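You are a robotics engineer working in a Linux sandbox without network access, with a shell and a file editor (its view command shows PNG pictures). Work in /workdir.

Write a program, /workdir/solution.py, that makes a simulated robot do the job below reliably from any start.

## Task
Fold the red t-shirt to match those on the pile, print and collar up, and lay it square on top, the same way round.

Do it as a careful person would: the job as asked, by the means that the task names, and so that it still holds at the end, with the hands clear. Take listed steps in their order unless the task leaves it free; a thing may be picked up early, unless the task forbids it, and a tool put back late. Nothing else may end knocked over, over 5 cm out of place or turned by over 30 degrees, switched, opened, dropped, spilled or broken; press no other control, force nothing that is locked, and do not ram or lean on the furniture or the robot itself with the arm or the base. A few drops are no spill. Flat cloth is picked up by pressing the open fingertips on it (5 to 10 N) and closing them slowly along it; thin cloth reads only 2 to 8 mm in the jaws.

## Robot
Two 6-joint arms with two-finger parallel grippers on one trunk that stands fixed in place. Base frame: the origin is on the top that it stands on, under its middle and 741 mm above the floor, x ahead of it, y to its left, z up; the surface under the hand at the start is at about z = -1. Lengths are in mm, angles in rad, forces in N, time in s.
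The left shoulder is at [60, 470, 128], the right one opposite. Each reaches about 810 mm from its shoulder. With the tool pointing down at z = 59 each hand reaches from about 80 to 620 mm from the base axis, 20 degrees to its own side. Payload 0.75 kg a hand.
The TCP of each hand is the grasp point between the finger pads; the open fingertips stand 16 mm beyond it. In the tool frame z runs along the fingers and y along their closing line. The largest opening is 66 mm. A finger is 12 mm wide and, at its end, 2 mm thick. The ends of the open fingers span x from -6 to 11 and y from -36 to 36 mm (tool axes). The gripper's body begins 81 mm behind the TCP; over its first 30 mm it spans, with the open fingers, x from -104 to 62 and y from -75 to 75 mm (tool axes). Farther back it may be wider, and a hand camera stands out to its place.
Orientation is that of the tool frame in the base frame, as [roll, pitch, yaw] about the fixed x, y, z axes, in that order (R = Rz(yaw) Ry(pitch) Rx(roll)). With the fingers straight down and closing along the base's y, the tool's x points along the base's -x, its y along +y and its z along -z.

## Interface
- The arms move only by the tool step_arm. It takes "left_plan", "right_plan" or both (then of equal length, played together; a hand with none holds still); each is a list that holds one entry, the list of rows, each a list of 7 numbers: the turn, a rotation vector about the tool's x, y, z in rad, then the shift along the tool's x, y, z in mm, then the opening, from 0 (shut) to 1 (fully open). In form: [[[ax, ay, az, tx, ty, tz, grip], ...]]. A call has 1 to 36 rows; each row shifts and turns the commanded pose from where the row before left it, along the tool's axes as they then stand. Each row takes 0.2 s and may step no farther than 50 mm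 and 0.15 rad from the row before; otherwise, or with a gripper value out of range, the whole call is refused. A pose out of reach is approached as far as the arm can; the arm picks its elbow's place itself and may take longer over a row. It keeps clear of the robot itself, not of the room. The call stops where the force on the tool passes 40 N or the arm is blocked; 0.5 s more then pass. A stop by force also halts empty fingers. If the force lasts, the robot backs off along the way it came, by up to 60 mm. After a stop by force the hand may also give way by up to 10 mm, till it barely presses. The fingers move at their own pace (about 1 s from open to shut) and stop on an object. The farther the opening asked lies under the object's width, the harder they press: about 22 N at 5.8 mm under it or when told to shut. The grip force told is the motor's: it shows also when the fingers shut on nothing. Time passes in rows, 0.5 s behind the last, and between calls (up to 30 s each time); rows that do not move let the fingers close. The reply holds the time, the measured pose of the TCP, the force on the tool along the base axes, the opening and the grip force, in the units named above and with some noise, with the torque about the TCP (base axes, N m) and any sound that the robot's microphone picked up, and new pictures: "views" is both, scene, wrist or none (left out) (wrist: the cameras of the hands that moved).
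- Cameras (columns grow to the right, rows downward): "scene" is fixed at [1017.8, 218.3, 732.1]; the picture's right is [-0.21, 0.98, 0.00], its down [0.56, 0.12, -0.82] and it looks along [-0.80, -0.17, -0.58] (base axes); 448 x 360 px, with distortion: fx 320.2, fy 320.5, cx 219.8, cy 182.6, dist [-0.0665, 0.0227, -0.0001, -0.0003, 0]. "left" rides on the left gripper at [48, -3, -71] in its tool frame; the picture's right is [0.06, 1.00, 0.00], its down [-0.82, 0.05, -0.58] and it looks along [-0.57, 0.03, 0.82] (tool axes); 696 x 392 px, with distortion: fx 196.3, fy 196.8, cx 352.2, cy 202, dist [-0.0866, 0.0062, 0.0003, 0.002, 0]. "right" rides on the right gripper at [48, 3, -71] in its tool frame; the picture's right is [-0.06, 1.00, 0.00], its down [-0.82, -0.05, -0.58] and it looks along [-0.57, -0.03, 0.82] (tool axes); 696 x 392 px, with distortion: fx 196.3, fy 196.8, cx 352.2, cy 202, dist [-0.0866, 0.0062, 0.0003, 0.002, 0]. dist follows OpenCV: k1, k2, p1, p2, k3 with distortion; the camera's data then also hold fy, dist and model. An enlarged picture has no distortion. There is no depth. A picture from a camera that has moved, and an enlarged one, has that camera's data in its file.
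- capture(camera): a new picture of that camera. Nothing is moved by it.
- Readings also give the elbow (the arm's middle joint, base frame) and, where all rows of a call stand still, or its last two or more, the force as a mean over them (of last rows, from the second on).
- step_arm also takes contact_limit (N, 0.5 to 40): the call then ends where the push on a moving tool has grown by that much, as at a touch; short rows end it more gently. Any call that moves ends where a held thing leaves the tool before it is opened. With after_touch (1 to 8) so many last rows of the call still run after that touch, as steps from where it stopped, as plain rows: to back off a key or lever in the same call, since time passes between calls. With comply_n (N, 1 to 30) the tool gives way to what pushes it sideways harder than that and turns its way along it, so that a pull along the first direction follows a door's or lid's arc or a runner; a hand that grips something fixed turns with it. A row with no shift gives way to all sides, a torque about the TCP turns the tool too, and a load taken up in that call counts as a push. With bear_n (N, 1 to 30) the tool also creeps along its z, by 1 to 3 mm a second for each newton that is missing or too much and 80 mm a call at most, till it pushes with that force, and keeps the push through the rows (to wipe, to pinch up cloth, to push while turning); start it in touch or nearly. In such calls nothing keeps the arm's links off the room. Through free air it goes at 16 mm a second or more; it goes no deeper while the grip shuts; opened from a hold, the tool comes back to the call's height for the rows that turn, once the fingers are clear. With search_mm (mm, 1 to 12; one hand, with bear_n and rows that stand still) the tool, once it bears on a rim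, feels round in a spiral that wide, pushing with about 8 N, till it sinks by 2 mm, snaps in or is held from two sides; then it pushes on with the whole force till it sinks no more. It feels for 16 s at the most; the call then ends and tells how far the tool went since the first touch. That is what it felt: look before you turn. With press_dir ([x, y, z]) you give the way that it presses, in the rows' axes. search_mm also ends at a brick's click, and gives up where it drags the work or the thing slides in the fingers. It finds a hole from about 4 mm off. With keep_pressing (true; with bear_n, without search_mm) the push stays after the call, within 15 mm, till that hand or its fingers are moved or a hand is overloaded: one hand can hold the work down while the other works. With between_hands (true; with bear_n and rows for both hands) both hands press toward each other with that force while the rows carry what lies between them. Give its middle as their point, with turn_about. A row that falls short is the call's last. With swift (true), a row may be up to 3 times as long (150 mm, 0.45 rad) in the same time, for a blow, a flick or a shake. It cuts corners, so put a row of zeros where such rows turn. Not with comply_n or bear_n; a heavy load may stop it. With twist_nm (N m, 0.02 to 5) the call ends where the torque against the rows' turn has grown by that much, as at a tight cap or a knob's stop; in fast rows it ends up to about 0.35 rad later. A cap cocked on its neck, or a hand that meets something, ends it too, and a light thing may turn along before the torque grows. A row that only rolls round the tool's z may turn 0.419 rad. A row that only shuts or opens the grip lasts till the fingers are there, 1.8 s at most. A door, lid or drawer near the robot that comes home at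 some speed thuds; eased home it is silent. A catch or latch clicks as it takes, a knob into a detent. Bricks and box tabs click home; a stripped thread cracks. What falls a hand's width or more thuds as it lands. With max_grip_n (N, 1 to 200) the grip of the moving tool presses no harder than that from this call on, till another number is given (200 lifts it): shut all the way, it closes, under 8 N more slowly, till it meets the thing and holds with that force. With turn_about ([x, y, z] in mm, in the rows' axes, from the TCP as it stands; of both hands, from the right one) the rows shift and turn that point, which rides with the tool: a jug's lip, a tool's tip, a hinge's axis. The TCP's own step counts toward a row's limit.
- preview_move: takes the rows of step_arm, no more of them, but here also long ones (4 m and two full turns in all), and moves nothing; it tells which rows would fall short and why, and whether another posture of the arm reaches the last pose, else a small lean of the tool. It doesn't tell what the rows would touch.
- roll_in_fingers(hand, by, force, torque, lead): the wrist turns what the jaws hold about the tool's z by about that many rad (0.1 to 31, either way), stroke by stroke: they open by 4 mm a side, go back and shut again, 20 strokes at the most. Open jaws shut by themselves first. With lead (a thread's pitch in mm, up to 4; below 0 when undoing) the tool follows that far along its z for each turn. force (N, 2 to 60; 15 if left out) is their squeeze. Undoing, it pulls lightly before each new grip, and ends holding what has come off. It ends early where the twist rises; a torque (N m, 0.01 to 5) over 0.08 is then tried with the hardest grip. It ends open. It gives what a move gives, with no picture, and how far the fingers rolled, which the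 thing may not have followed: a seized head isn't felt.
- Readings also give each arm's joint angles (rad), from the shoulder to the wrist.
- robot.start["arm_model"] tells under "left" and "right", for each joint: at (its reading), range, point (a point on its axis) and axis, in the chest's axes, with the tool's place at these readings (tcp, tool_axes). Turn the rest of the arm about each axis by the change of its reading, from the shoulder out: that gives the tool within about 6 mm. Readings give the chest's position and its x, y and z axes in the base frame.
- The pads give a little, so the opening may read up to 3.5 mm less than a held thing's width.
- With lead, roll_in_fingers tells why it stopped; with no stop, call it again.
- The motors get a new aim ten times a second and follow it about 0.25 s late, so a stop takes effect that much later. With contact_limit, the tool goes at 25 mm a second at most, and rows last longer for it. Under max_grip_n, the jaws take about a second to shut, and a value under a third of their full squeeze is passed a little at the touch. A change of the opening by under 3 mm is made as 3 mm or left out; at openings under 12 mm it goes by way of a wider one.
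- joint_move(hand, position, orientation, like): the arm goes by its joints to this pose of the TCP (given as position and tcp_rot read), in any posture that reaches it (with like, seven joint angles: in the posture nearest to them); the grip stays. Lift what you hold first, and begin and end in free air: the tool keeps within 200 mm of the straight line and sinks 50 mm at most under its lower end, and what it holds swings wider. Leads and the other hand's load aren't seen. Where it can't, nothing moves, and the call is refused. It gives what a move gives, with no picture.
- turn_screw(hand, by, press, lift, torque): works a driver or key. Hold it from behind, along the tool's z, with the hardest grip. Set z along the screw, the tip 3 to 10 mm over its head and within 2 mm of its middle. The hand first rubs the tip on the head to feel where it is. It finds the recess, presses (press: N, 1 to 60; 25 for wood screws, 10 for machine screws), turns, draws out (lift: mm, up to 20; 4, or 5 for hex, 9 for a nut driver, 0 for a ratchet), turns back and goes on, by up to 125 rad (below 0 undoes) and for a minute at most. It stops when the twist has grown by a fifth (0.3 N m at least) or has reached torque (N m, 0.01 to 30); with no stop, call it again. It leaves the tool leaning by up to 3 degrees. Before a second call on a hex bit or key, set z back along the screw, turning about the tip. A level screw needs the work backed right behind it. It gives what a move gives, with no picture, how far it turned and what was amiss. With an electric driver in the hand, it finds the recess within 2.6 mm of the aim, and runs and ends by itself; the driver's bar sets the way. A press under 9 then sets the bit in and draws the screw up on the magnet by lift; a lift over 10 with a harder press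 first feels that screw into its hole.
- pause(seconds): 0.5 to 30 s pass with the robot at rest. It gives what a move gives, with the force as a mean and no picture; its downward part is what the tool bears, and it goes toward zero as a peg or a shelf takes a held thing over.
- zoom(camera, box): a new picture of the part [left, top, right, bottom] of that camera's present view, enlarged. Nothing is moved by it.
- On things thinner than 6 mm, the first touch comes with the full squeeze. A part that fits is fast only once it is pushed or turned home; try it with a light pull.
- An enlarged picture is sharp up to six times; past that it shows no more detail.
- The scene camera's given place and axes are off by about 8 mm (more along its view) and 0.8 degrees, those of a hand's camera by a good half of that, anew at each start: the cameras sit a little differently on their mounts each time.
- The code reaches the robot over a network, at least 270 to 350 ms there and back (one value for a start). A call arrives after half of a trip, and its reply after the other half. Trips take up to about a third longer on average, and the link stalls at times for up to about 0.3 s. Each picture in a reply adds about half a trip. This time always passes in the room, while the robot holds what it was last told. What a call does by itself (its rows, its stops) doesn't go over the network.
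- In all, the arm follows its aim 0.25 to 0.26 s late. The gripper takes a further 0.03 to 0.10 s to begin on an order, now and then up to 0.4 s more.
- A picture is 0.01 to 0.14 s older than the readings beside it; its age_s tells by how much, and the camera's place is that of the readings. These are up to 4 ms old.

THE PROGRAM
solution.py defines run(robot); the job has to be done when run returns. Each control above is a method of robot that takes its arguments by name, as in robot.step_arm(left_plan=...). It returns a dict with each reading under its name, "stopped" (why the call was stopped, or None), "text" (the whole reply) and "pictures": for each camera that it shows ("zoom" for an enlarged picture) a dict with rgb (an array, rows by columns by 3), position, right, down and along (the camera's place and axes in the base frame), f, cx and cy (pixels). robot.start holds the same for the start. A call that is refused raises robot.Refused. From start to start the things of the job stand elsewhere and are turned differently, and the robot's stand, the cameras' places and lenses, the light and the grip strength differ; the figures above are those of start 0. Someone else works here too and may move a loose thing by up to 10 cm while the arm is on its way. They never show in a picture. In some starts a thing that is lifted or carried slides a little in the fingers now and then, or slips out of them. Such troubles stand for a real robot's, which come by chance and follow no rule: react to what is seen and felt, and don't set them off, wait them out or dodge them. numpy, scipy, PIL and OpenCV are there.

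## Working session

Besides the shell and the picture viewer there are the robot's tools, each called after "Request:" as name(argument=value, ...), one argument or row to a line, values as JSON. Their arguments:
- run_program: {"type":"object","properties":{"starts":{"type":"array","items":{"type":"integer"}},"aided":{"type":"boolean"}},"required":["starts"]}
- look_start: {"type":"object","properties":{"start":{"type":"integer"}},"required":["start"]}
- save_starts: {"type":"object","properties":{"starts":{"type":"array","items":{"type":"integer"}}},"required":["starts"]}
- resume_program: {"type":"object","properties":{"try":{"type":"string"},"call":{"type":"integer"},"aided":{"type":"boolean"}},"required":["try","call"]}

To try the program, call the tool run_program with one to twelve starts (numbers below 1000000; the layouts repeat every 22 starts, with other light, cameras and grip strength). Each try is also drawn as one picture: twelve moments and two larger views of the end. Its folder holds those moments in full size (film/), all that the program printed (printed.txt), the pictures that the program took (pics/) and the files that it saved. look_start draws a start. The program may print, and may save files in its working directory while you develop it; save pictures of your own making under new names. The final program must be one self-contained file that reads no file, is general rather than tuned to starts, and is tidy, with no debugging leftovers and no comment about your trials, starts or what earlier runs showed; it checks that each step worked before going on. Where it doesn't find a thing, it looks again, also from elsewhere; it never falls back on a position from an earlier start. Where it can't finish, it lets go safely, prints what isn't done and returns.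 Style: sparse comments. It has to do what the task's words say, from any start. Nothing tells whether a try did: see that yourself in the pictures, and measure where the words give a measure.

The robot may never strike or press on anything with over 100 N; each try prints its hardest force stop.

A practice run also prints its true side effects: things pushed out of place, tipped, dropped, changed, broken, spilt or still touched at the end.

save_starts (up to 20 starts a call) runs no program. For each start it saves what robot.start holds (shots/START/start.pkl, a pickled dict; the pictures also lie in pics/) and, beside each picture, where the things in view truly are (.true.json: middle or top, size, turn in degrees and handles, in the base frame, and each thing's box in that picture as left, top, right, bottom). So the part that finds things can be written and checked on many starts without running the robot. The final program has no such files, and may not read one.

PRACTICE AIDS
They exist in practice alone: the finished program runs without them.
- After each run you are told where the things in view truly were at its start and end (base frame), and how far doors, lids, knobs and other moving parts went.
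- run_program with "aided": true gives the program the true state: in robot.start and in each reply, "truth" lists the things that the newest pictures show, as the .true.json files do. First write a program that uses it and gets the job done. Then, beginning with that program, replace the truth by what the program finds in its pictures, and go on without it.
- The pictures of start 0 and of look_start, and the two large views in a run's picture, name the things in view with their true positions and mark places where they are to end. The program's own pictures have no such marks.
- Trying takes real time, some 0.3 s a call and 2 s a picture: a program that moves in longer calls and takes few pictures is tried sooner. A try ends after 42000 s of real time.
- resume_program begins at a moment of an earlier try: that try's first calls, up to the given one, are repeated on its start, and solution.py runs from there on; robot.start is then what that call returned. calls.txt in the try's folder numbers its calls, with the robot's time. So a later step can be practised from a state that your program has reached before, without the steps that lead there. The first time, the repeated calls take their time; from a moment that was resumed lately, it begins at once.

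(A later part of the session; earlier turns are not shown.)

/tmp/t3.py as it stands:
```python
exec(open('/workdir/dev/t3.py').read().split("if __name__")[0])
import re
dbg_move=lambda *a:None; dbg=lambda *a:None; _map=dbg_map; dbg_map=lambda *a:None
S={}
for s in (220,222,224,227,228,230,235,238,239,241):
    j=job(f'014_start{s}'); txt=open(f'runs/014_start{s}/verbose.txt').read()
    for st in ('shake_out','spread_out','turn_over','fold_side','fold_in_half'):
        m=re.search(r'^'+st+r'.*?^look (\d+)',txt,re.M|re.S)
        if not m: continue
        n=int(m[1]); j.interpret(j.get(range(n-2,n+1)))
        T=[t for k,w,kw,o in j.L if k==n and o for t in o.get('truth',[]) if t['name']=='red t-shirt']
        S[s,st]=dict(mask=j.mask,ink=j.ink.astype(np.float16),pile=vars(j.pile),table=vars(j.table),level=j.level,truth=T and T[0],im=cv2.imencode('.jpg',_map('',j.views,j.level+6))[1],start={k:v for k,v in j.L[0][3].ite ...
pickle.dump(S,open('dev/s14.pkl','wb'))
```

```bash
cd /workdir && cat src/z_dbg.py dev/e5.py dev/build.py dev/ed.py dev/t6.py dev/all6.sh dev/env.py; ls dev
```

```text
# ======================= development only
import os, pickle, time, traceback, inspect
_log, _t0, _n, _vf = [], time.time(), [0], [None]
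np.set_printoptions(suppress=True, linewidth=200)


def dbg(*a):
    if _vf[0] is None:
        print(*a)
    else:
        print(*a, file=_vf[0], flush=True)


def dbg_move(arms, hands, n):
    o = arms.reply
    known = ("t:", "left_", "right_", "chest", "left joints allow", "right joints allow")
    who = [f.function for f in inspect.stack(0)[2:6] if f.function not in ("move", "travel", "run")][:2]
    dbg(f"[{_n[0]}] {'<'.join(who)} t={o['t']} real={time.time() - _t0:.0f} rows={n}", 
        *[l[:110] for l in o["text"].split("\n") if not l.startswith(known)],
        *[f"| {h[0]} {arms.state[h][:3].round().astype(int)} e{(arms.measured(h) - arms.state[h])[:3].round().astype(int)} F{np.round(o[h + '_force']).astype(int)} w{o[h + '_gripper_width']}" for h in hands])


def dbg_why(arms, stops, start):
    for i, stop in enumerate(stops):
        for row in arms.path([stop], start=start):
            if not arms.fits(row):
                bad = [h + (" ik" if inverse(h, row[h]) is None else " hit") for h in HANDS if arm_balls(h, row[h], arms.obstacles) is None]
                return f"stop {i} {bad or 'each other'} " + str({h: row[h].round(1).tolist()[:6] for h in HANDS})
        start = row
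    return "hover"


def truth(name="red t-shirt"):
    for n, what, kw, o in _log[::-1]:
        for x in o.get("truth", []):
            if x["name"] == name:
                return x


def mosaic(views, height):
    acc, ws = np.zeros(GRID.shape[:2] + (3,)), np.zeros(GRID.shape[:2])
    for v in views:
        rgb, clear, one, steep = v.from_above(height, v.data["rgb"], v.clear, np.ones_like(v.grey))
        w = ((clear > .99) + 1e-4 * (one > .99)) * np.clip(steep, 0, 1) ** 14
        acc += rgb * w[..., None]; ws += w
    return (acc / (ws[..., None] + 1e-30)).astype(np.uint8)[..., ::-1].copy()


def dbg_map(name, views, height, masks=(), lines=(), points=()):
    im = cv2.resize(mosaic(views, height), None, fx=2, fy=2, interpolation=cv2.INTER_CUBIC)
    px = lambda p: np.round(((np.asarray(p)[..., :2] - CORNER) / CELL * 2 + .5)[..., ::-1]).astype(np.int32)
    for m, col in zip(masks, [(0, 255, 0), (255, 128, 0), (255, 255, 255)]):
        cs = cv2.findContours(m.astype(np.uint8), cv2.RETR_LIST, cv2.CHAIN_APPROX_NONE)[0]
        cv2.polylines(im, [c * 2 for c in cs], True, col, 1)
    for l in lines:
        if isinstance(l, Box):
            l = l.place(np.array([[0, 1], [1, 1], [1, -1], [-1, -1], [-1, 1], [0, 1], [0, .7]]) * [l.width / 2, l.length / 2])
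        cv2.polylines(im, [px(l)], True, (255, 255, 0), 1)
    for p in points:
        cv2.circle(im, tuple(map(int, px(p))), 4, (0, 255, 255), 1)
    for x in range(-100, 750, 100):
        for y in range(-700, 750, 100):
            cv2.drawMarker(im, tuple(map(int, px([x, y]))), (0, 0, 0) if x and y else (255, 0, 0), cv2.MARKER_CROSS, 5, 1)
    if _vf[0] is not None:
        cv2.imwrite(f"m{_n[0]:03d}_{name}.jpg", im)
    return im


class _Spy:
    def __init__(self, robot):
        self.robot, self.start = robot, robot.start
        self.keep("start", {}, robot.start)

    def keep(self, what, kw, o):
        o = dict(o)
        o["pictures"] = {c: {**{k: v for k, v in p.items() if k != "rgb"}, "jpg": cv2.imencode(".png", p["rgb"][..., ::-1])[1]} for c, p in o.get("pictures", {}).items()}
        _log.append((_n[0], what, kw, o))
        with open("log.pkl", "ab") as f:
            pickle.dump(_log[-1], f)

    def __getattr__(self, what):
        if what == "Refused":
            return self.robot.Refused
        def call(**kw):
            _n[0] += 1
            o = getattr(self.robot, what)(**kw)
            self.keep(what, kw, o)
            return o
        return call


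def dbg_keep(name, value):
    if _vf[0] is not None:
        with open("log.pkl", "ab") as f:
            pickle.dump((_n[0], name, value, {}), f)


_run = globals().get("run")


def run(robot):
    _vf[0] = open("verbose.txt", "w")
    try:
        (globals().get("experiment") or _run)(_Spy(robot))
    except Exception:
        dbg(traceback.format_exc())
        print("CRASH", traceback.format_exc().splitlines()[-1][:200])
    print(f"real {time.time() - _t0:.0f} s")
def experiment(robot):
    VAR.update(VARS.get(int(os.getcwd().split('start')[-1]), {}))
    j = Job(robot)
    j.survey()
    dbg_keep("floor", (j.floor, vars(j.pile)))
    done = []
    for k in range(11):
        try:
            what = j.next_step()
        except Setback as e:
            what = "!" + str(e)[:40]; dbg("SETBACK", e)
            j.put_down()
        done.append(what)
        if what == "stack":
            try:
                j.inspect()
                j.shove_until(j.misplacement, 32, both_ways=False)
            except Setback as e:
                done.append("!" + str(e))
            break
        try:
            j.look()
        except Setback as e:
            done.append("!look " + str(e)[:40]); break
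        if len(done) - len(set(done)) > 2 or time.time() - _t0 > 4200: break
    print(*done, j.arms.reply["t"])
t1, t2, t3 = {'taut': 18}, {'taut': 26}, {'taut': 34}
a, b = {'tab': 70}, {'tab': 80}
p, q = {'rise': 3}, {'rise': 12}
VARS = {440: t1 | a | p, 441: t2 | b | q, 443: t3 | a | q, 444: t1 | b | q, 446: t2 | a | p, 447: t3 | b | p, 449: t2, 451: t1 | a | q, 452: t2 | b | p, 453: t2, 458: t3 | a | p, 460: t2 | a | q}
import sys,re,glob
"""python3 dev/build.py [final | experiment file]"""
arg=sys.argv[1] if len(sys.argv)>1 else None
parts=[open(f).read().rstrip('\n')+'\n' for f in sorted(glob.glob('/workdir/src/[a-y]_*.py'))]
src='\n\n'.join(parts)
if arg=='final':
    src=''.join(l for l in src.splitlines(True) if not l.rstrip().endswith('#D'))
else:
    if arg: src+='\n\n'+open(arg).read()
    src+=open('/workdir/src/z_dbg.py').read()
compile(src,'solution.py','exec')
open('/workdir/solution.py','w').write(src)
print(len(src.splitlines()),'lines')
def sub(path, old, new):
    s=open(path).read(); assert s.count(old)==1,(path,old,s.count(old)); open(path,'w').write(s.replace(old,new))
def block(path, first, upto, new):
    s=open(path).read(); a=s.index(first); b=s.index(upto,a+1) if upto else len(s); open(path,'w').write(s[:a]+new+s[b:])
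A,B,C,D=['/workdir/src/'+n for n in('a_arm.py','b_see.py','c_work.py','d_job.py')]
"""plan all steps on ideal shapes"""
exec(open('/workdir/dev/env.py').read()); exec(open('/workdir/dev/fake.py').read())
C=pickle.load(open('/workdir/dev/cache.pkl','rb'))
dbg_move=lambda *a:None; dbg_map=lambda *a:None
Job.check_unmoved=lambda *a:None
def box(d):
    b=Box([0,0],0); b.print=np.zeros(2); vars(b).update(d); return b
def poly(P):
    m=np.zeros(GRID.shape[:2],np.uint8); cv2.fillPoly(m,[np.round((np.array(P)-CORNER)/CELL)[:,::-1].astype(np.int32)],1); return m>0
last=[None]; _dbg=dbg
LANES=[]
def dbg(*a):
    if a[0] in('shake_out','spread_out','turn_over','fold_in_half'): LANES.append(a if a[0]!='turn_over' else (a[0],)+a[2:])
    if a[0]=='shove': last[0]=a[4],np.radians(a[5])
    if a[0]=='no plan' and len(a)>2 or '-v' in sys.argv: _dbg(*a)
def moved(j,at=None):
    p=Box(*last[0],j.pile.width,j.pile.length); p.height=j.pile.height; p.mask=j.pile.mask; p.print=p.centre; j.set_pile(p); R.append('push')
Job.look=moved
class NoView:
    ink=cloth=clear=None
    def from_above(self,h,*l): return [np.zeros(GRID.shape[:2],np.float32)]*(len(l)+1)
Job.pictures=lambda j:[NoView()]
for k,c in C.items():
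    if [a for a in sys.argv[1:] if a!='-v'] and k not in sys.argv[1:]: continue
    t=time.time()
    j=Job(Fake(c['start'])); j.level=j.floor=c['level']; j.table=box(c['table']); j.fixed=np.r_[STAND_BALLS,[[*j.table.place([0,j.table.length/2+10+1e5]),0,1e5]]] if c['pile']['centre'][1]<0 else STAND_BALLS; j.set_pile(box(c['pile'])); j.mask=c['mask']; j.ink=0*j.mask; j.home=Box(j.pile.centre,j.pile.angle)
    R=[]; ok=lambda n,v: R.append(n if v else n.upper()+'-FAILS')
    side=SIDE[j.hands[0]]; LANES.clear()
    j.clear_folding_place(); ok('shake',j.shake_out(c['pair']))
    l=LANES[0]; l=Flank(l[1],np.radians(l[2]),side)
    j.mask=poly(l.place([(-172,0),(172,0),(172,215),(245,300),(225,320),(-225,320),(-245,300),(-172,215)]))
    ok('spread',any(j.spread_out(f) for f in flanks(j.mask)))
    l=LANES[-1]; n=l[3]; l=Flank(l[1],np.radians(l[2]),side)
    H=np.array([(62,0),(225,85),(200,165),(160,160),(172,n)]); m=poly(l.place(np.r_[H,H[::-1]*[-1,1]]))
    for name,ink in (('turnUP',1),('turnDOWN',0)):
        j.mask=m; j.ink=ink*1.0*(poly(l.place([[-80,110],[80,110],[80,140],[-80,140]]))|poly(l.place([[-80,160],[80,160],[80,190],[-80,190]]))); F=[f for f in flanks(m,l.angle+np.pi) if f.handed==-side and f.open]
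        j.clear_folding_place(); ok(name,F and j.turn_over(F[0]))
    g=j.folding_place(); g=Flank(g.place([30,0]),g.angle,g.handed); j.mask=poly(g.place([[-30,0],[-30,412],[-110,465],[-235,465],[-435,338],[-383,258],[-345,290],[-345,0]])); j.ink=1.0*poly(g.place([[-252,280],[-92,280],[-92,350],[-252,350]]))
    ok('again',j.turn_over([f for f in flanks(j.mask) if f.handed==-side][0]))
    g=j.folding_place(); g=Flank(g.place([70,0]),g.angle,g.handed)
    j.mask=poly(g.place([[-75,0],[-75,442],[-110,465],[-235,465],[-435,338],[-383,258],[-345,290],[-345,0]]))
    ok('side',j.fold_side([f for f in flanks(j.mask) if f.open][0]))
    j.mask=poly(g.place([[-70,0],[-70,440],[-110,465],[-235,465],[-275,440],[-275,0]]))
    ok('half',any(j.fold_in_half(fit_box(j.mask,side*np.pi/2),hs) for hs in (j.hands,j.hands[::-1])))
    e=LANES[-1][-2]-55
    j.mask=poly(g.place([[-70,e],[-70,e+240],[-275,e+240],[-275,e]]))
    j.shove_until(j.awkwardness,30)
    P,PA,AW=j.pile.centre,j.pile.angle,j.awkwardness(j.pile)
    ok('stack',j.stack(fit_box(j.mask,-side*np.pi/2)))
    j.mask=j.mask&False; j.stacked=True
    j.shove_until(j.misplacement,32,both_ways=False)
    print('#####',k,j.home.centre.round(),*[(l[1].round().astype(int).tolist(),*map(int,l[2:5 if l[0][1] in 'pu' else 4])) for l in LANES[:3]],e+55,round(reach(j.hands[0],g.place([-87,e+50]))),*R,P.round(),round(np.degrees(PA)),round(AW),round(j.misplacement(j.pile)),j.arms.reply['t'],round(time.time()-t),flush=True)
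cd /workdir; python3 dev/t6.py 110 111 113 114 116 117 119 121 2>&1 | cut -c1-250 > /tmp/o1 & python3 dev/t6.py 122 123 128 129 14 16 5 61 2>&1 | cut -c1-250 > /tmp/o2; wait; cat /tmp/o1 /tmp/o2
import sys,glob,pickle
sys.path.insert(0,'/workdir/dev')
for f in sorted(glob.glob('/workdir/src/*.py')):
    exec(compile(open(f).read(),f,'exec'))
from mont import mont
def load(run):
    L=[]
    with open(f'/workdir/runs/{run}/log.pkl','rb') as f:
        while True:
            try: L.append(pickle.load(f))
            except EOFError: break
    return L
def rgb(o):
    for p in o.get('pictures',{}).values():
        if 'jpg' in p: p['rgb']=cv2.imdecode(p.pop('jpg'),1)[...,::-1].copy()
    return o
all6.sh
ba.py
ba2.py
ba_006_start10.pkl
ba_006_start15.pkl
ba_006_start17.pkl
ba_006_start2.pkl
ba_006_start39.pkl
ba_006_start54.pkl
ba_006_start76.pkl
ba_006_start8.pkl
build.py
cache.pkl
cam.py
e1.py
e2.py
e3.py
e4.py
e5.py
e6.py
e7.py
ed.py
ends.py
env.py
fake.py
lib0.py
looks.py
mk.py
mont.py
pics.py
q1.py
q2.py
q3.py
s14.pkl
show.py
spread13.pkl
stages.py
t1.py
t2.py
t3.py
t4.py
t5.py
t6.py
t7.py
tr.py
tr2.py
widths.py
```

```bash
cd /workdir && cat dev/fake.py dev/t3.py dev/q1.py dev/q2.py dev/q3.py dev/stages.py dev/ends.py dev/tr.py dev/mk.py
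```

```text
"""A stand-in robot: follows rows exactly, checks their limits, replays pictures of nothing."""
class Fake:
    class Refused(Exception): pass
    def __init__(self, start):
        self.start = start; self.t = 0; self.o = dict(start)
        self.pose = {h: (np.array(start[h + "_position"], float), Rotation.from_euler("xyz", start[h + "_tcp_rot"]).as_matrix()) for h in HANDS}
    def step_arm(self, **kw):
        o = dict(self.o, stopped=None, text="", pictures={})
        k = 3 if kw.get("swift") else 1
        for h in HANDS:
            if h + "_plan" not in kw: continue
            p, R = self.pose[h]
            for r in kw[h + "_plan"][0]:
                assert np.linalg.norm(r[:3]) <= .15 * k and np.linalg.norm(r[3:6]) <= 50 * k, r
                p = p + R @ r[3:6]; R = R @ Rotation.from_rotvec(r[:3]).as_matrix()
                q = inverse(h, state_of(h, p + 16 * R[:, 2], R, 0))
                if q is None: print("OUT OF REACH", h, state_of(h, p + 16 * R[:, 2], R, 0).round(2), np.round(o[h + "_joint angles"], 2))
                else: m = -SIDE[h]; o[h + "_joint angles"] = list(np.insert(q * [m, 1, 1, m, 1, m], 2, 0))
            self.pose[h] = p, R; n = len(kw[h + "_plan"][0])
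            o[h + "_position"] = list(p); o[h + "_tcp_rot"] = list(Rotation.from_matrix(R).as_euler("xyz")); o[h + "_gripper_width"] = max(3, r[6] * 66)
        self.t += n * .2 + .85; o["t"] = round(self.t, 1); self.o = o
        return o
exec(open('/workdir/dev/env.py').read()); exec(open('/workdir/dev/fake.py').read())
def job(run_,ns=range(1,12)):
    L=load(run_); j=Job(Fake(L[0][3])); j.errors,j.level=[l[2] for l in L if l[1]=='calibration'][0][:2]; j.floor=j.level
    get=lambda ns:[View(c,o).correct(j.errors) for n,what,kw,o in L if n in ns and o for c in rgb(o)['pictures']]
    V=get(range(1,12)); j.table=find_table(V,j.level); j.interpret(V); j.get=get; j.L=L
    return j
if __name__=='__main__':
  dbg_move=lambda *a:None
  ims=[]
  for d in sorted(glob.glob('runs/008_*'))+sorted(glob.glob('runs/007_*')):
    j=job(d[5:]); print('==',d,[(t['centre'],t['yaw']+90) for t in j.L[11][3]['truth'] if 'fold' in t['name'] and t['centre'][2]>15]); t=time.time()
    j.feel_table(); p=j.tip_pairs()[0]
    print(j.shake_out(p) or ('draw',j.draw_in(p)), round(time.time()-t,1))
    if d[-2:] in('16','61') and '007' in d:
        j.interpret(j.get((23,24,25)))
        for f in flanks(j.mask): print(f.corner,f.angle,f.handed,f.misfit,f.width,f.length,j.turn_over(f))
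    g=j.folding_place()
    ims.append(dbg_map('',j.views,j.level+6,[j.mask],[j.pile,j.table,g.place([[-70,0],[-70,465],[-345,430],[-435,330],[-345,290],[-345,0],[0,0]])],[t[0] for t in p.values()]))
  mont(ims,'pics/a.png',4,500)
exec(open('/workdir/dev/t3.py').read().split("if __name__")[0])
import re
_d=dbg; dbg=lambda *a:None
ims=[];labs=[]
for s in sys.argv[2:]:
    r=f'{int(sys.argv[1]):03d}_start{s}'; j=job(r); txt=open(f'runs/{r}/verbose.txt').read(); cur=None; seq=[]
    for l in txt.splitlines():
        w=l.split()[0] if l.split() else ''
        if w in 'spread_out turn_over fold_side fold_in_half'.split(): cur=w
        if w=='turn_over':
            m=re.search(r'\[ *([-\d.]+) +([-\d.]+) *\] ([-\d.]+)',l); a=np.radians(float(m[3])); goal=Flank([float(m[1]),float(m[2])],a,np.sign(a))
        m=re.match(r'look (\d+)',l)
        if m and cur: seq.append((cur,int(m[1]))); cur=None
    print('==',s)
    for st,n in seq:
        j.interpret(j.get((n-2,n-1,n))); t=[t for l in j.L if l[0]==n and l[3] for t in l[3]['truth'] if t['name']=='red t-shirt'][0]; P=np.array(t['own_corners']+[t['neck']])[:,:2]
        if st=='spread_out': print(' hem',np.linalg.norm(P[0]-P[1]).round(),'corner depth',sample(depth_in(j.mask),P).round()); continue
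        o,u=goal.own(GRID[j.mask]).T
        if st=='fold_in_half':
            h=print_height(j.views,depth_in(j.mask)>30,j.level); ink=cloth_map(j.views,h)[1]; f=print_frame(ink,j.mask,goal.angle+np.pi); a,b=f.own(GRID[j.mask]).T
            print(' packet h',round(h-j.level),'ang',np.degrees(wrap(f.angle-goal.angle-np.pi)).round(),[(v,a[abs(b-v)<4].min().round(),a[abs(b-v)<4].max().round()) for v in(-40,20,80,120)].__repr__().replace('np.float64',''),'neck',f.own(P[4]).round(),'len',b[abs(a)<20].min().round(),b.max().round())
        else: print(' ',st,*[f"{v}:{o[abs(u-v)<4].max():.0f}/{o[abs(u-v)<4].min():.0f}" for v in(30,130,230,330,410)],'neck',goal.own(P[4]).round())
exec(open('/workdir/dev/env.py').read())
for f in sorted(glob.glob(f'runs/{sys.argv[1]}_*/masks.pkl')):
    R=[]
    for m in pickle.load(open(f,'rb')):
        side=np.sign(m['pile']['centre'][1]); M=m['mask']
        err=lambda f: round(np.linalg.norm(np.array(m['truth']['own_corners'])[:2,:2]-f.corner,axis=1).min()) if m['truth'] else '?'
        if m['stage'] in('shake_out','draw_in','start'):
            F=flanks(M); R.append(f"{m['stage'][:2]}:"+(f"e{err(F[0])},w{F[0].width:.0f},l{F[0].length:.0f},d{F[0].doubt:.0f}{'W'*int(F[0].whole)}" if F else '-'))
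        elif m['stage'] in('spread_out','turn_over'):
            F=flank_of(M,fit_box(M,m['laid']),-side); R.append(f"{m['stage'][:2]}:e{err(F)},a{np.degrees(wrap(F.angle-m['laid'])):.0f}"+(f",w{F.width:.0f},l{F.length:.0f}{'W'*int(F.whole)}" if hasattr(F,'width') else ''))
    print(f[14:17],*R[1:] if R[0]=='st:-' else R)
"""inspection against truth"""
exec(open('/workdir/dev/t3.py').read().split("if __name__")[0])
import re
dbg=lambda *a:None
I=lambda a:str(np.round(a).astype(int).tolist()).replace(' ','')
def looks(txt):
    out=[];ns=[]
    for l in txt.splitlines():
        m=re.match(r'\[(\d+)\] (\S+)',l)
        if m: ns=ns+[int(m[1])] if m[2].startswith('tour') else []
        if l.startswith('look'): out.append(['',ns]); ns=[]
        if l.startswith(('stack','TOP')): out[-1][0]=l[:3]
    return out
ims=[];labs=[]
for s in sys.argv[2:]:
    r=f'{int(sys.argv[1]):03d}_start{s}'; j=job(r); txt=open(f'runs/{r}/verbose.txt').read(); K=looks(txt)
    def tr(n):
        T=[t for l in j.L if l[0] in n and l[3] for t in l[3]['truth']]; p=max([t for t in T if 'fold' in t['name']],key=lambda t:t['centre'][2])
        return Box(p['centre'][:2],np.radians(p['yaw']+90),215,244),[t for t in T if t['name']=='red t-shirt'][-1]
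    a=[k[1] for k in K if k[0]=='sta'][-1]; b=[k[1] for k in K if k[0]=='TOP'][-1]
    P0,_=tr(a); j.pile=j.pile.carried_to(P0); j.interpret(j.get(a)); pile=j.pile; P,t=tr(b)
    V=j.get(b); cloth=cloth_map(V,j.level+6)[0]; top=folded_top(V,cloth&(pile.distance(GRID)<80),j.level,angle=pile.angle)
    print(s,'my pile',I(P0.own(pile.centre)),round(np.degrees(wrap(pile.angle-P0.angle))),'moved',I(P0.own(P.centre)),round(np.degrees(P.angle-P0.angle)),'top',I(P.own(top.centre)),round(np.degrees(wrap(top.angle-P.angle))),round(top.width),round(top.length),'true',I(P.own(np.array(t['corners'])[:,:2]).mean(0)))
    im=dbg_map('',V,top.height-6,[top.mask],[P],[c[:2] for c in t['corners']]); i,k=((P.centre-CORNER)/CELL*2).astype(int); ims.append(im[i-135:i+135,k-135:k+135]); labs.append(s)
mont(ims,'/workdir/pics/a.png',4,400,labs)
"""[ST=..] python3 dev/stages.py run cols width starts.. : first look after each stage"""
exec(open('/workdir/dev/env.py').read())
import re
ims=[];labs=[]
for s in sys.argv[4:]:
    d=f'/workdir/runs/{int(sys.argv[1]):03d}_start{s}'; txt=open(d+'/verbose.txt').read(); cur=None
    mir=float(re.search(r'pile \[ *[-\d.]+ +([-\d.]+)',txt)[1])<0
    for l in txt.splitlines():
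        w=l.split()[0] if l.split() else ''
        if w in os.environ.get('ST','spread_out turn_over fold_side fold_in_half').split(): cur=w
        m=re.match(r'look (\d+)',l)
        if m and cur:
            im=cv2.imread(f'{d}/m{int(m[1]):03d}_look.jpg'); ims.append(im[130:630,210:770] if not mir else im[130:630,480:1040]); labs.append(f'{s} {m[1]} {cur}'); cur=None
mont(ims,'/workdir/pics/a.png',int(sys.argv[2]),int(sys.argv[3]),labs)
"""python3 dev/ends.py run cols width starts.. : packet before the stack and the pile after it"""
exec(open('/workdir/dev/env.py').read())
import re
ims=[];labs=[]
def crop(f,c,r=170):
    im=cv2.copyMakeBorder(cv2.imread(f),200,200,200,200,cv2.BORDER_CONSTANT); i,j=((np.array(c)-CORNER)/CELL*2).astype(int)+200; k=int(r/CELL*2)
    return im[i-k:i+k,j-k:j+k]
for s in sys.argv[4:]:
    d=f'/workdir/runs/{int(sys.argv[1]):03d}_start{s}'; txt=open(d+'/verbose.txt').read()
    n=None
    for l in txt.splitlines():
        m=re.match(r'look (\d+) .*pile \[ *([-\d.]+) +([-\d.]+)',l)
        if m: n,p=int(m[1]),(float(m[2]),float(m[3]))
        m=re.match(r'stack \[ *([-\d.]+) +([-\d.]+)',l)
        if m and not os.environ.get('NOP'): ims.append(crop(f'{d}/m{n:03d}_look.jpg',(float(m[1]),float(m[2])))); labs.append(f'{s} {n}')
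        if l.startswith('TOP'): ims.append(crop(f'{d}/m{n:03d}_end.jpg',p)); labs.append(f'{s} {n} end'); print(s,l)
mont(ims,'/workdir/pics/a.png',int(sys.argv[2]),int(sys.argv[3]),labs)
"""python3 dev/tr.py run starts : true corners at each stage"""
exec(open('/workdir/dev/env.py').read())
import re
I=lambda a:str(np.round(a).astype(int).tolist()).replace(' ','')
for s in sys.argv[2:]:
    r=f'{int(sys.argv[1]):03d}_start{s}'; L=load(r); txt=open(f'runs/{r}/verbose.txt').read()
    who={int(m[1]):m[2] for m in re.finditer(r'^\[(\d+)\] (\S+)',txt,re.M)}
    stage={}; cur=''; goal=None; G={}
    for l in txt.splitlines():
        w=l.split()[0] if l.split() else ''
        if w in('shake_out','spread_out','turn_over','fold_side','fold_in_half','stack'): cur=w
        if w=='turn_over':
            m=re.search(r'\[ *([-\d.]+) +([-\d.]+) *\] ([-\d.]+)',l); a=np.radians(float(m[3])); goal=Flank([float(m[1]),float(m[2])],a,np.sign(a))
        m=re.match(r'\[(\d+)\]',l)
        if m: stage[int(m[1])]=cur; G[int(m[1])]=goal
    looks={int(m[1]) for m in re.finditer(r'^look (\d+)',txt,re.M)}
    print('==',s); pile=None; seen=set()
    for n,w,k,o in L:
        T=o.get('truth',[]) if o else []
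        P=[t for t in T if 'fold' in t['name']]
        if P: p=max(P,key=lambda t:t['centre'][2]); pile=Box(p['centre'][:2],np.radians(p['yaw']+90)); pz=p['centre'][2]+10.5
        t=[t for t in T if t['name']=='red t-shirt']
        if not t or G.get(n) is None or stage[n] not in os.environ.get('ST','turn_over fold_side fold_in_half stack'): continue
        if not (n in looks and stage[n] not in seen or stage[n] in os.environ.get('ALL','-') and 'carry' in who[n]): continue
        if n in looks: seen={stage[n]}
        t=t[0]; pts=np.array(t['own_corners']+[t['neck']])
        f=pile if stage[n]=='stack' else G[n]; z0=pz if stage[n]=='stack' else pz-42
        print(n,stage[n][:9],*[I([*f.own(p[:2]),p[2]-z0]) for p in pts],'top',round(t['top_z']-z0),*([I(f.own(np.array(t['corners'])[:,:2]))] if stage[n] in('stack','fold_in_half') else []))
"""python3 dev/mk.py run starts : cache masks of all looks"""
exec(open('/workdir/dev/t3.py').read().split("if __name__")[0])
import re
dbg=lambda *a:None; dbg_map=lambda *a:None
for d in sys.argv[1:]:
    r=d.split('/')[-1]; j=job(r); txt=open(f'runs/{r}/verbose.txt').read(); cur='start'; laid=None; out=[]
    for l in txt.splitlines():
        w=l.split()[0] if l.split() else ''
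        if w in 'shake_out draw_in spread_out turn_over fold_side fold_in_half stack'.split(): cur=w
        if w in('turn_over','spread_out'):
            m=re.search(r'\[ *([-\d.]+) +([-\d.]+) *\] ([-\d.]+)',l); laid=np.radians(float(m[3]))+np.pi*(w=='spread_out')
        m=re.match(r'look (\d+)',l)
        if m and cur and cur!='stack':
            n=int(m[1])
            try: j.interpret(j.get((n-2,n-1,n)))
            except Setback: continue
            T=[t for l in j.L if l[0]==n and l[3] for t in l[3].get('truth',[]) if t['name']=='red t-shirt']
            out.append(dict(n=n,stage=cur,laid=laid,mask=j.mask,ink=j.ink.astype(np.float16),pile=vars(j.pile),table=vars(j.table),level=j.level,truth=T[0] if T else None)); cur=None
    pickle.dump(out,open(f'runs/{r}/masks.pkl','wb'))
```

```bash
cd /workdir && python3 dev/stages.py 16 4 420 440 447 452 && cp pics/a.png pics/b.png && python3 dev/ends.py 16 6 280 440 444 447 451 452 453 && (ls -d runs/016_* | xargs -P2 -n6 python3 dev/mk.py >/dev/null 2>&1 &)
```

```text
440 TOP [4. 0.] 210 210 6.0 68.0 [26. 36.] 15.0
444 TOP [  4. -10.] 218 229 7.0 62.0 [29. 25.] 18.0
447 TOP [-19.   0.] 216 223 7.0 66.0 [ 6. 39.] 33.0
451 TOP [  1. -12.] 217 218 0.0 64.0 [20. 20.] 13.0
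452 TOP [-9. -2.] 220 222 8.0 66.0 [11. 34.] 31.0
453 TOP [-7.  1.] 223 223 5.0 62.0 [-1. 19.] 21.0
```

View /workdir/pics/b.png

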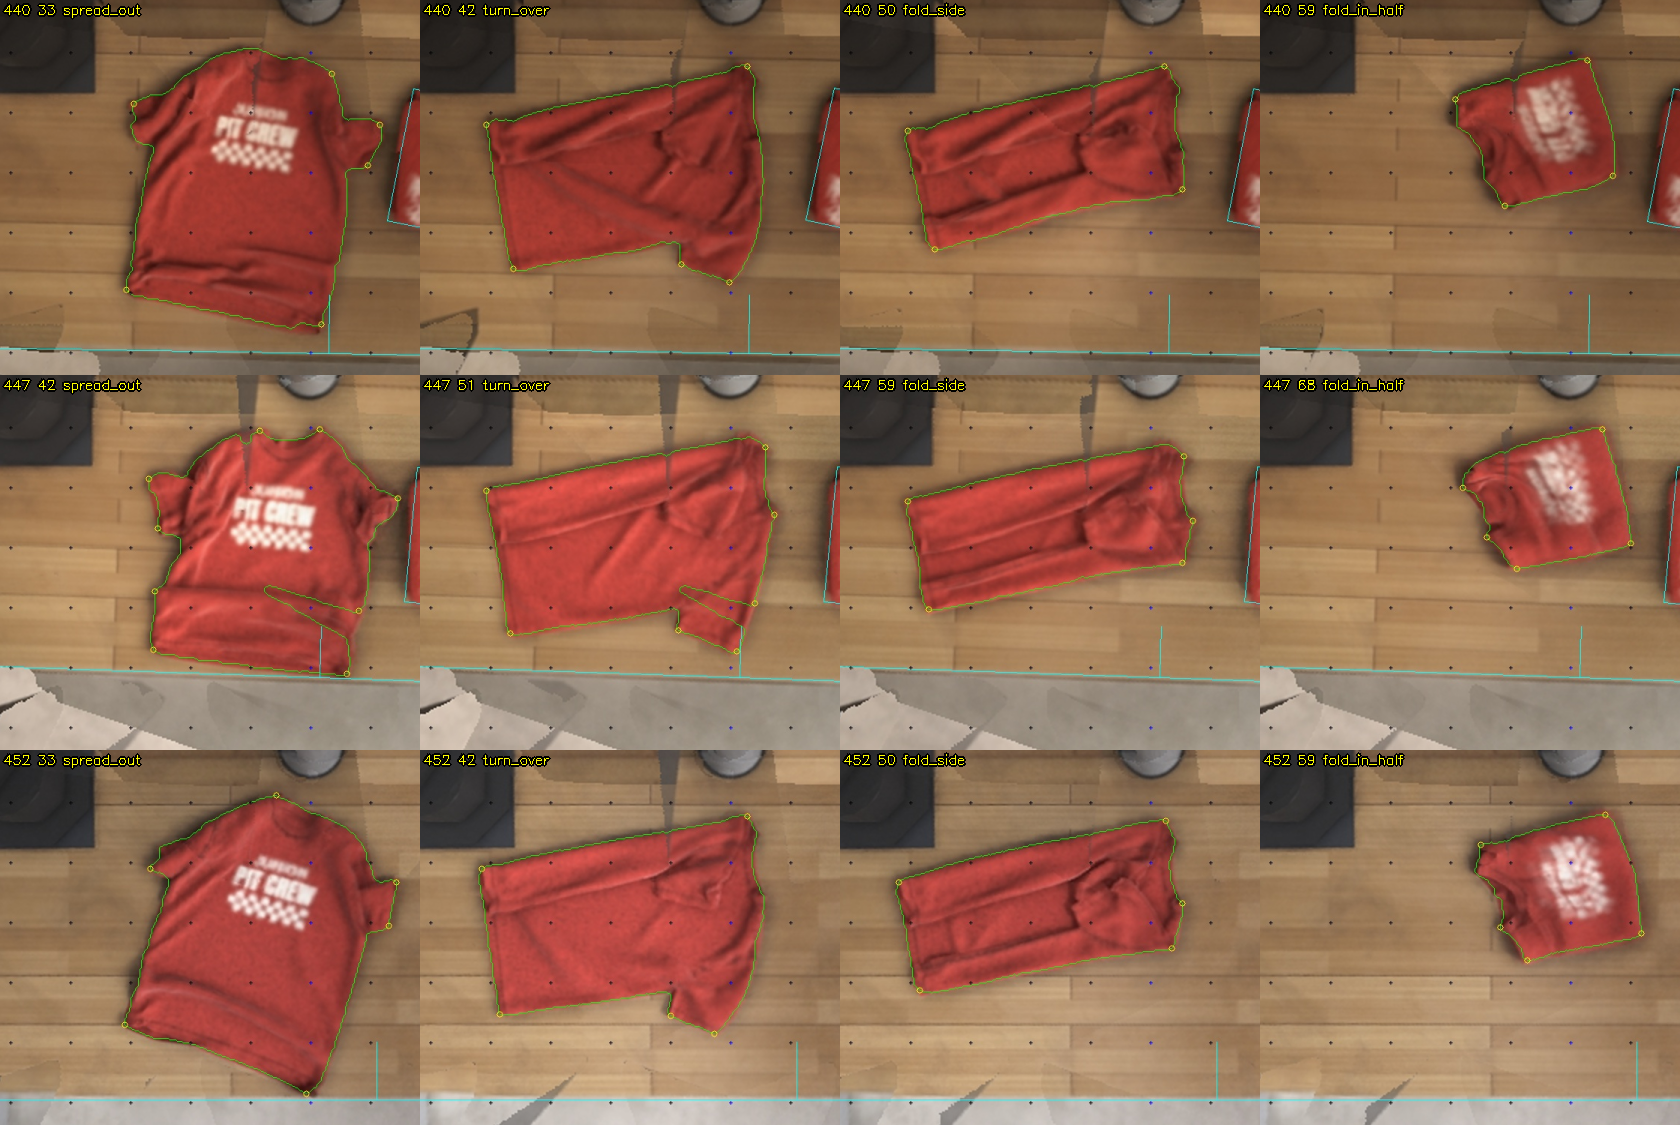

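View /workdir/pics/a.png

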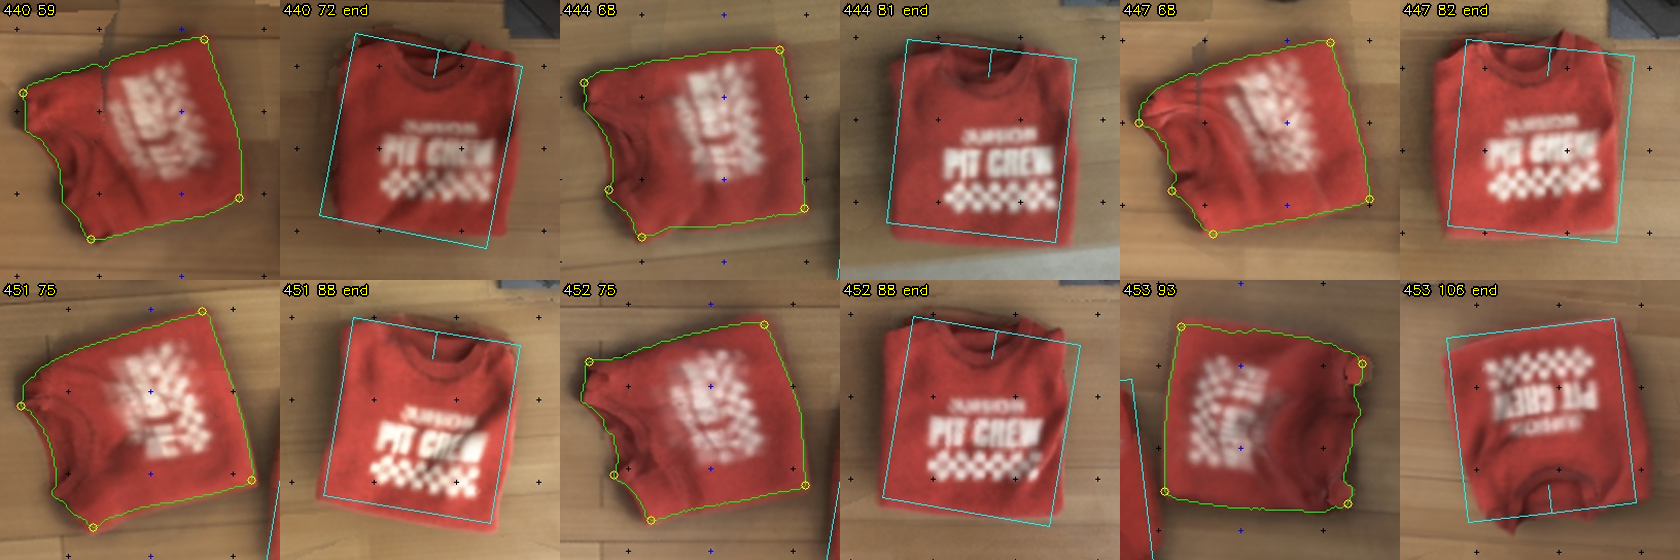

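```bash
cd /workdir && cat dev/widths.py; python3 dev/widths.py 015 016 | cut -c1-200; grep -v "^\[.*tour" runs/016_start452/verbose.txt | cut -c1-215 | tail -62
```

```text
import re,glob,sys,collections
T=collections.defaultdict(list)
for run in sys.argv[1:]:
  for d in sorted(glob.glob(f'/workdir/runs/{int(run):03d}_*')):
    cur=None; got=True
    for l in open(d+'/verbose.txt'):
        w=l.split()[0] if l.split() else ''
        if w in('shake_out','spread_out','turn_over','fold_side','fold_in_half','stack','draw_in'): cur=w; got=False
        if 'carry<' in l and not got:
            T[cur].append(d.split('start')[1]+':'+'/'.join(re.findall(r' w([\d.]+)',l))); got=True
for k,v in T.items(): print(k,*v)
shake_out 330:3.9/3.9 330:3.1/2.7 330:3.5/4.7 331:3.4/2.5 333:4.3/3.8 334:3.3/3.3 336:4.4/2.6 336:3.7/4.1 336:6.3/3.7 337:4.3/2.5 339:4.2/4.2 341:4.3/3.1 341:3.1/3.5 341:3.5/2.3 342:4.1/3.4 344:4.2/3.
spread_out 330:2.3/2.0 330:3.1/2.3 331:3.8/3.2 333:2.4/3.6 334:2.2/2.2 336:3.0/3.3 336:3.3/3.3 337:2.5/2.5 339:2.8/2.8 341:3.1/3.1 342:2.7/3.1 344:3.1/2.1 346:3.0/2.2 347:3.1/2.5 440:2.8/2.5 441:3.0/3
turn_over 330:2.3/2.3 331:2.3/2.5 333:2.4/2.9 334:2.2/2.6 336:2.2/3.3 337:2.3/2.2 339:2.2/3.6 341:2.3/2.7 341:2.3/3.1 342:2.4/2.4 344:2.1/3.4 346:2.2/2.2 347:2.2/2.8 440:2.2/3.0 441:2.2/2.2 441:2.2/2.
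draw_in 330:5.1 342:3.9 346:3.3 346:3.0 449:3.3
fold_side 331:4.1/2.9 333:3.8/2.9 334:4.1/2.2 337:3.4/2.9 342:3.7/2.7 344:4.0/2.1 347:4.2/2.5 440:3.5/3.0 444:2.5/2.5 446:3.1/2.8 447:2.2/2.2 449:2.2/2.4 451:2.3/2.2 452:3.1/2.4 453:2.2/3.3 460:2.9/2.
fold_in_half 331:3.2/4.3 333:4.2/4.6 334:4.1/5.9 337:4.3/3.8 342:3.7/3.1 344:2.5/2.5 347:4.2/3.6 440:4.0/3.5 444:4.7/3.6 447:4.6/4.0 449:3.7/3.7 451:5.6/4.0 452:3.7/5.1 453:4.4/4.4 460:3.8/3.8
stack 331:6.7/2.2 333:6.9/6.1 334:4.8/3.3 337:3.8/5.0 342:4.4/6.6 344:7.6/6.5 347:4.2/7.6 440:5.0/5.2 444:7.2/4.3 447:5.6/4.6 449:6.6/4.8 451:4.9/6.5 452:6.1/5.1 453:6.2/6.6 460:3.8/6.4
[26] pinch<take t=113.4 real=647 rows=4 | l [263  87  15] e[ 2 -1  2] F[ 1 -1  3] w41.5 | r [ 161 -183   15] e[0 1 3] F[1 0 3] w40.1
[27] pinch<take t=116.6 real=711 rows=8 | l [262  87  25] e[ -1   4 -12] F[ 0  0 -4] w2.4 | r [ 161 -184   26] e[ 0 -6 -6] F[ 0  1 -4] w2.7
[28] carry<handle t=120.5 real=811 rows=15 | l [180 101 480] e[ 1 -4 -9] F[ 0 -1 -4] w2.4 | r [ 105 -176  480] e[0 1 2] F[0 1 4] w2.7
[29] carry<handle t=127.3 real=989 rows=27 | l [528   8  15] e[-1 -1 -2] F[ 0 -1  2] w2.4 | r [ 454 -270   15] e[-7 -3  0] F[-6 -3  1] w2.7
[30] let_go<handle t=131.4 real=1087 rows=11 | l [552  12 142] e[ -1   0 -24] F[ 0  1 -4] w29.2 | r [ 493 -280  143] e[ -3  -1 -14] F[ 1  0 -2] w29.6
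look 33 area 146468.75 pile [349. 445.] 176.0 214 229 38 [  2. -61.]
box [319. -82.] 71.0 433 349 0.97 ink 9675.0
flanks [([586.0, 7.0], 158, -1, 11, 342, 431, 1), ([472.0, -314.0], -197, 1, 12, 343, 437, 1)]
turn_over 63.187986132069966 [ 232.5 -412.5] 102.0 42 60 443
plan 1.13 0 [] {'right': [554.2, -46.79, 0.26, 1.18, 0.13, 0.49, 0.62], 'left': [168.45, 80.2, 0.26, 0.99, 0.05, -0.03, 0.65]}
[34] pinch<take t=148.4 real=1107 rows=23 | l [168  80 125] e[ 1  3 -3] F[-2  6 -1] w42.8 | r [554 -47 125] e[-2 -2 -7] F[-11  -7  -3] w40.5
[35] pinch<take t=150.6 real=1115 rows=4 | l [168  80  16] e[ 1 -1  4] F[ 1 -1  2] w42.8 | r [554 -47  15] e[-2 -1 -2] F[2 1 3] w40.5
[36] pinch<take t=154.2 real=1192 rows=8 | l [168  81  24] e[  1   5 -10] F[ 0  0 -4] w2.4 | r [555 -46  24] e[ -6  -1 -13] F[-6 -4 -1] w3.1
[37] carry<handle t=158.9 real=1282 rows=18 | l [341  41 402] e[-1  2 -3] F[-4  8 -8] w2.4 | r [ 424 -352  402] e[ 4  3 -9] F[ 0  1 -4] w3.1
[38] carry<handle t=166.6 real=1406 rows=32 | l [145   0  16] e[ 3 -1  3] F[ 1 -1  2] w2.4 | r [ 229 -394   16] e[ 0 -2  3] F[4 2 0] w3.1
[39] let_go<handle t=170.5 real=1458 rows=9 | l [140  24 144] e[  0   2 -14] F[ 0  0 -3] w29.2 | r [ 234 -418  144] e[-4 -2 -4] F[ 0  1 -3] w29.9
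look 42 area 127418.75 pile [349. 445.] 176.0 215 229 38 [  2. -61.]
box [ 293. -179.] 99.0 265 459 1.05 ink 0.0
flanks [([456.0, -388.0], 98, -1, 20, 252, 459, 1), ([205.0, -425.0], -261, 1, 29, 253, 459, 1)]
fold_side {'right': array([-29.68525771,  28.12091559]), 'left': array([ 40.31551517, 351.12636252])} {'right': np.float64(-43.98335627051543), 'left': np.float64(-58.02519658077779)}
plan 1.05 0 [] {'right': [443.39, -361.17, 0.26, -1.43, -0.06, -0.01, 0.62], 'left': [471.21, -37.17, 0.26, 1.71, 0.01, -0.5, 0.7]}
[43] pinch<take t=184.6 real=1474 rows=9 | l [471 -37 125] e[-1  1 -3] F[-10   9  -2] w45.6 | r [ 443 -361  125] e[-6 -2 -1] F[-6 -2 -1] w40.5
[44] pinch<take t=186.7 real=1479 rows=4 | l [471 -37  16] e[ 1 -1  3] F[ 1 -1  3] w45.6 | r [ 443 -361   15] e[-2 -1  4] F[1 0 2] w40.5
[45] pinch<take t=190.0 real=1529 rows=8 | l [470 -37  20] e[ -6  -1 -15] F[-2  1 -2] w3.1 | r [ 445 -360   24] e[ -8  -2 -11] F[ 0 -1 -3] w2.4
[46] carry<handle t=193.4 real=1599 rows=13 | l [253 -62  18] e[ 2 -1  2] F[0 1 2] w3.1 | r [ 395 -368   18] e[-3 -2 -2] F[ 6  2 -1] w2.4
[47] let_go<handle t=197.0 real=1655 rows=11 | l [196 -70 148] e[  1   1 -17] F[ 0  1 -2] w29.9 | r [ 338 -376  149] e[-5 -1 -7] F[ 1  1 -5] w29.2
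look 50 area 95393.75 pile [349. 445.] 176.0 215 229 38 [  1. -61.]
box [ 274. -185.] 102.0 208 459 1.0 ink 0.0
fold_in_half [ 274. -185.] 208 459 236.8622352292548 {'left': array([-85.78404848, 237.87361552]), 'right': array([ 93.06545038, 213.19613541])} 330 58
plan 0.32 0 [] {'left': [143.39, 18.45, 0.26, 0.21, 0.11, -0.04, 0.73], 'right': [323.46, 31.5, 0.26, 0.21, 0.01, -0.06, 0.73]}
[51] pinch<take t=212.9 real=1671 rows=17 | l [143  18 125] e[ 0  2 -2] F[-1  7 -2] w49.6 | r [323  31 125] e[ 1 -2 -5] F[ -6 -12  -4] w47.9
[52] pinch<take t=215.2 real=1681 rows=4 | l [143  18  16] e[ 0 -3  4] F[ 1 -2  2] w49.6 | r [323  31  16] e[-1 -4 -5] F[ -5 -11   0] w47.9
[53] pinch<take t=218.9 real=1772 rows=8 | l [143  20  23] e[  1   5 -13] F[-1  0 -4] w4.1 | r [324  34  25] e[-2 -3 -8] F[-1  0  0] w5.4
[54] carry<fold_in_half t=222.0 real=1847 rows=11 | l [106 195 225] e[ 2 -3 -3] F[ 1 -5  2] w3.7 | r [286 209 225] e[ -1  -2 -12] F[ -4 -12  -3] w5.1
hem end 100.27957522230423 108.0317911734192 0.6022974558252501
[55] carry<fold_in_half t=227.2 real=1975 rows=17 | l [ 169 -120   27] e[3 0 2] F[0 4 1] w3.7 | r [347 -57  27] e[ -4  -1 -11] F[6 7 0] w5.1
[56] let_go<fold_in_half t=230.7 real=2050 rows=11 | l [ 174 -152  155] e[  1   1 -23] F[ 1  0 -3] w29.9 | r [ 362 -112  158] e[ -1  -2 -17] F[ 0  0 -2] w30.3
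look 59 area 48200.0 pile [349. 444.] 176.0 213 230 38 [  2. -61.]
box [242. -12.] 104.0 211 231 0.99 ink 10043.75
shove {'left': array([378.73396928, 554.29523872,  10.25962083,   1.4957525 ,  -0.02624069,  -0.34901494,   1.        ])} 272 17 [300. 271.] 170.0
[60] shove<shove_until t=247.5 real=2069 rows=16 | l [383 609  90] e[-5 -5 -7] F[-5 -3  0] w66.0 | r [ 260 -480  290] e[0 1 1] F[4 0 3] w65.6
[61] shove<shove_until t=253.8 real=2078 rows=24 | l [346 407  90] e[ -7  -3 -10] F[ 0  0 -3] w66.0
look 67 area 47543.75 pile [331. 273.] 174.0 206 223 38 [ -3. -57.]
shove {'left': array([395.64387661, 374.35140589,  10.25962083,   1.46556567,  -0.03676279,  -0.34806393,   1.        ])} 41 16 [328. 258.] 168.0
[68] shove<shove_until t=278.3 real=2105 rows=16 | l [401 429  90] e[-7 -2 -5] F[-5  0  0] w66.0 | r [ 260 -480  290] e[-1  3  0] F[4 1 3] w65.6
[69] shove<shove_until t=283.0 real=2110 rows=16 | l [409 382  90] e[ -6  -3 -12] F[ 0  0 -5] w66.0
look 75 area 47681.25 pile [329. 258.] 170.0 206 222 38 [ -1. -57.]
stack [242.40390166 -12.22237996] 4.956735075663896 209.78660519686122 231.0590968169252 -1.9854664911976778 {'left': np.float64(103.0209906936549), 'right': np.float64(-100.89902351862253)}
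plan 0.28 0 [] {'left': [165.85, -77.3, 0.26, -1.33, 0.19, 0.05, 0.76], 'right': [338.49, -34.26, 0.26, 1.82, -0.19, -0.05, 0.76]}
[76] pinch<take t=310.2 real=2138 rows=29 | l [166 -77 125] e[ 0  2 -2] F[-2 11 -3] w51.0 | r [338 -34 125] e[-1 -2 -5] F[ -7 -10  -2] w50.7
[77] pinch<take t=312.4 real=2148 rows=4 | l [166 -77  19] e[ 0 -2  4] F[ 0 -2  3] w51.0 | r [338 -34  19] e[-1 -1  0] F[2 2 2] w50.7
[78] pinch<take t=317.2 real=2296 rows=17 | l [180 -72  21] e[  0   2 -10] F[ 0  1 -1] w6.1 | r [324 -37  26] e[ -4  -3 -13] F[-1 -3 -2] w5.1
[79] carry<handle t=322.8 real=2465 rows=24 | l [475 315 232] e[-4  1 -7] F[-7  1 -4] w6.1 | r [448 155 232] e[-3  1 -8] F[-4 -5 -2] w5.1
[80] carry<handle t=325.9 real=2601 rows=9 | l [326 341 101] e[ 0 -1 -6] F[ 6 -2 -1] w6.1 | r [299 181 101] e[-2  0 -8] F[ -7 -10  -1] w5.1
[81] carry<handle t=328.6 real=2683 rows=7 | l [305 345  57] e[-1 -2 -2] F[ 5 -2  1] w6.1 | r [277 184  57] e[ 4  0 -1] F[ -3 -10   1] w5.1
[82] let_go<handle t=331.8 real=2738 rows=9 | l [311 380 187] e[-4  1 -9] F[ 0 -1 -3] w30.3 | r [267 136 187] e[ -1   2 -20] F[-1 -4 -4] w29.9
look 88 area 0.0 pile [329. 258.] 170.0 206 222 38 [ -1. -57.]
TOP [-9. -2.] 220 222 8.0 66.0 [11. 34.] 31.0
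shove {'left': array([315.1574398 , 150.9960246 ,  10.25962083,  -1.7411204 ,   0.08475087,   0.49276494,   1.        ])} 189 6 [353. 452.] 176.0
[89] shove<shove_until t=358.9 real=2763 rows=16 | l [306  97  90] e[ 0  3 -2] F[-6  8 -1] w64.3 | r [ 260 -480  290] e[-1  3  1] F[2 0 3] w63.9
[90] shove<shove_until t=365.2 real=2806 rows=24 | l [347 314  90] e[ -3   3 -10] F[ 0  1 -3] w64.3
look 96 area 0.0 pile [347. 454.] 169.0 206 222 66 [ 11. -27.]
```

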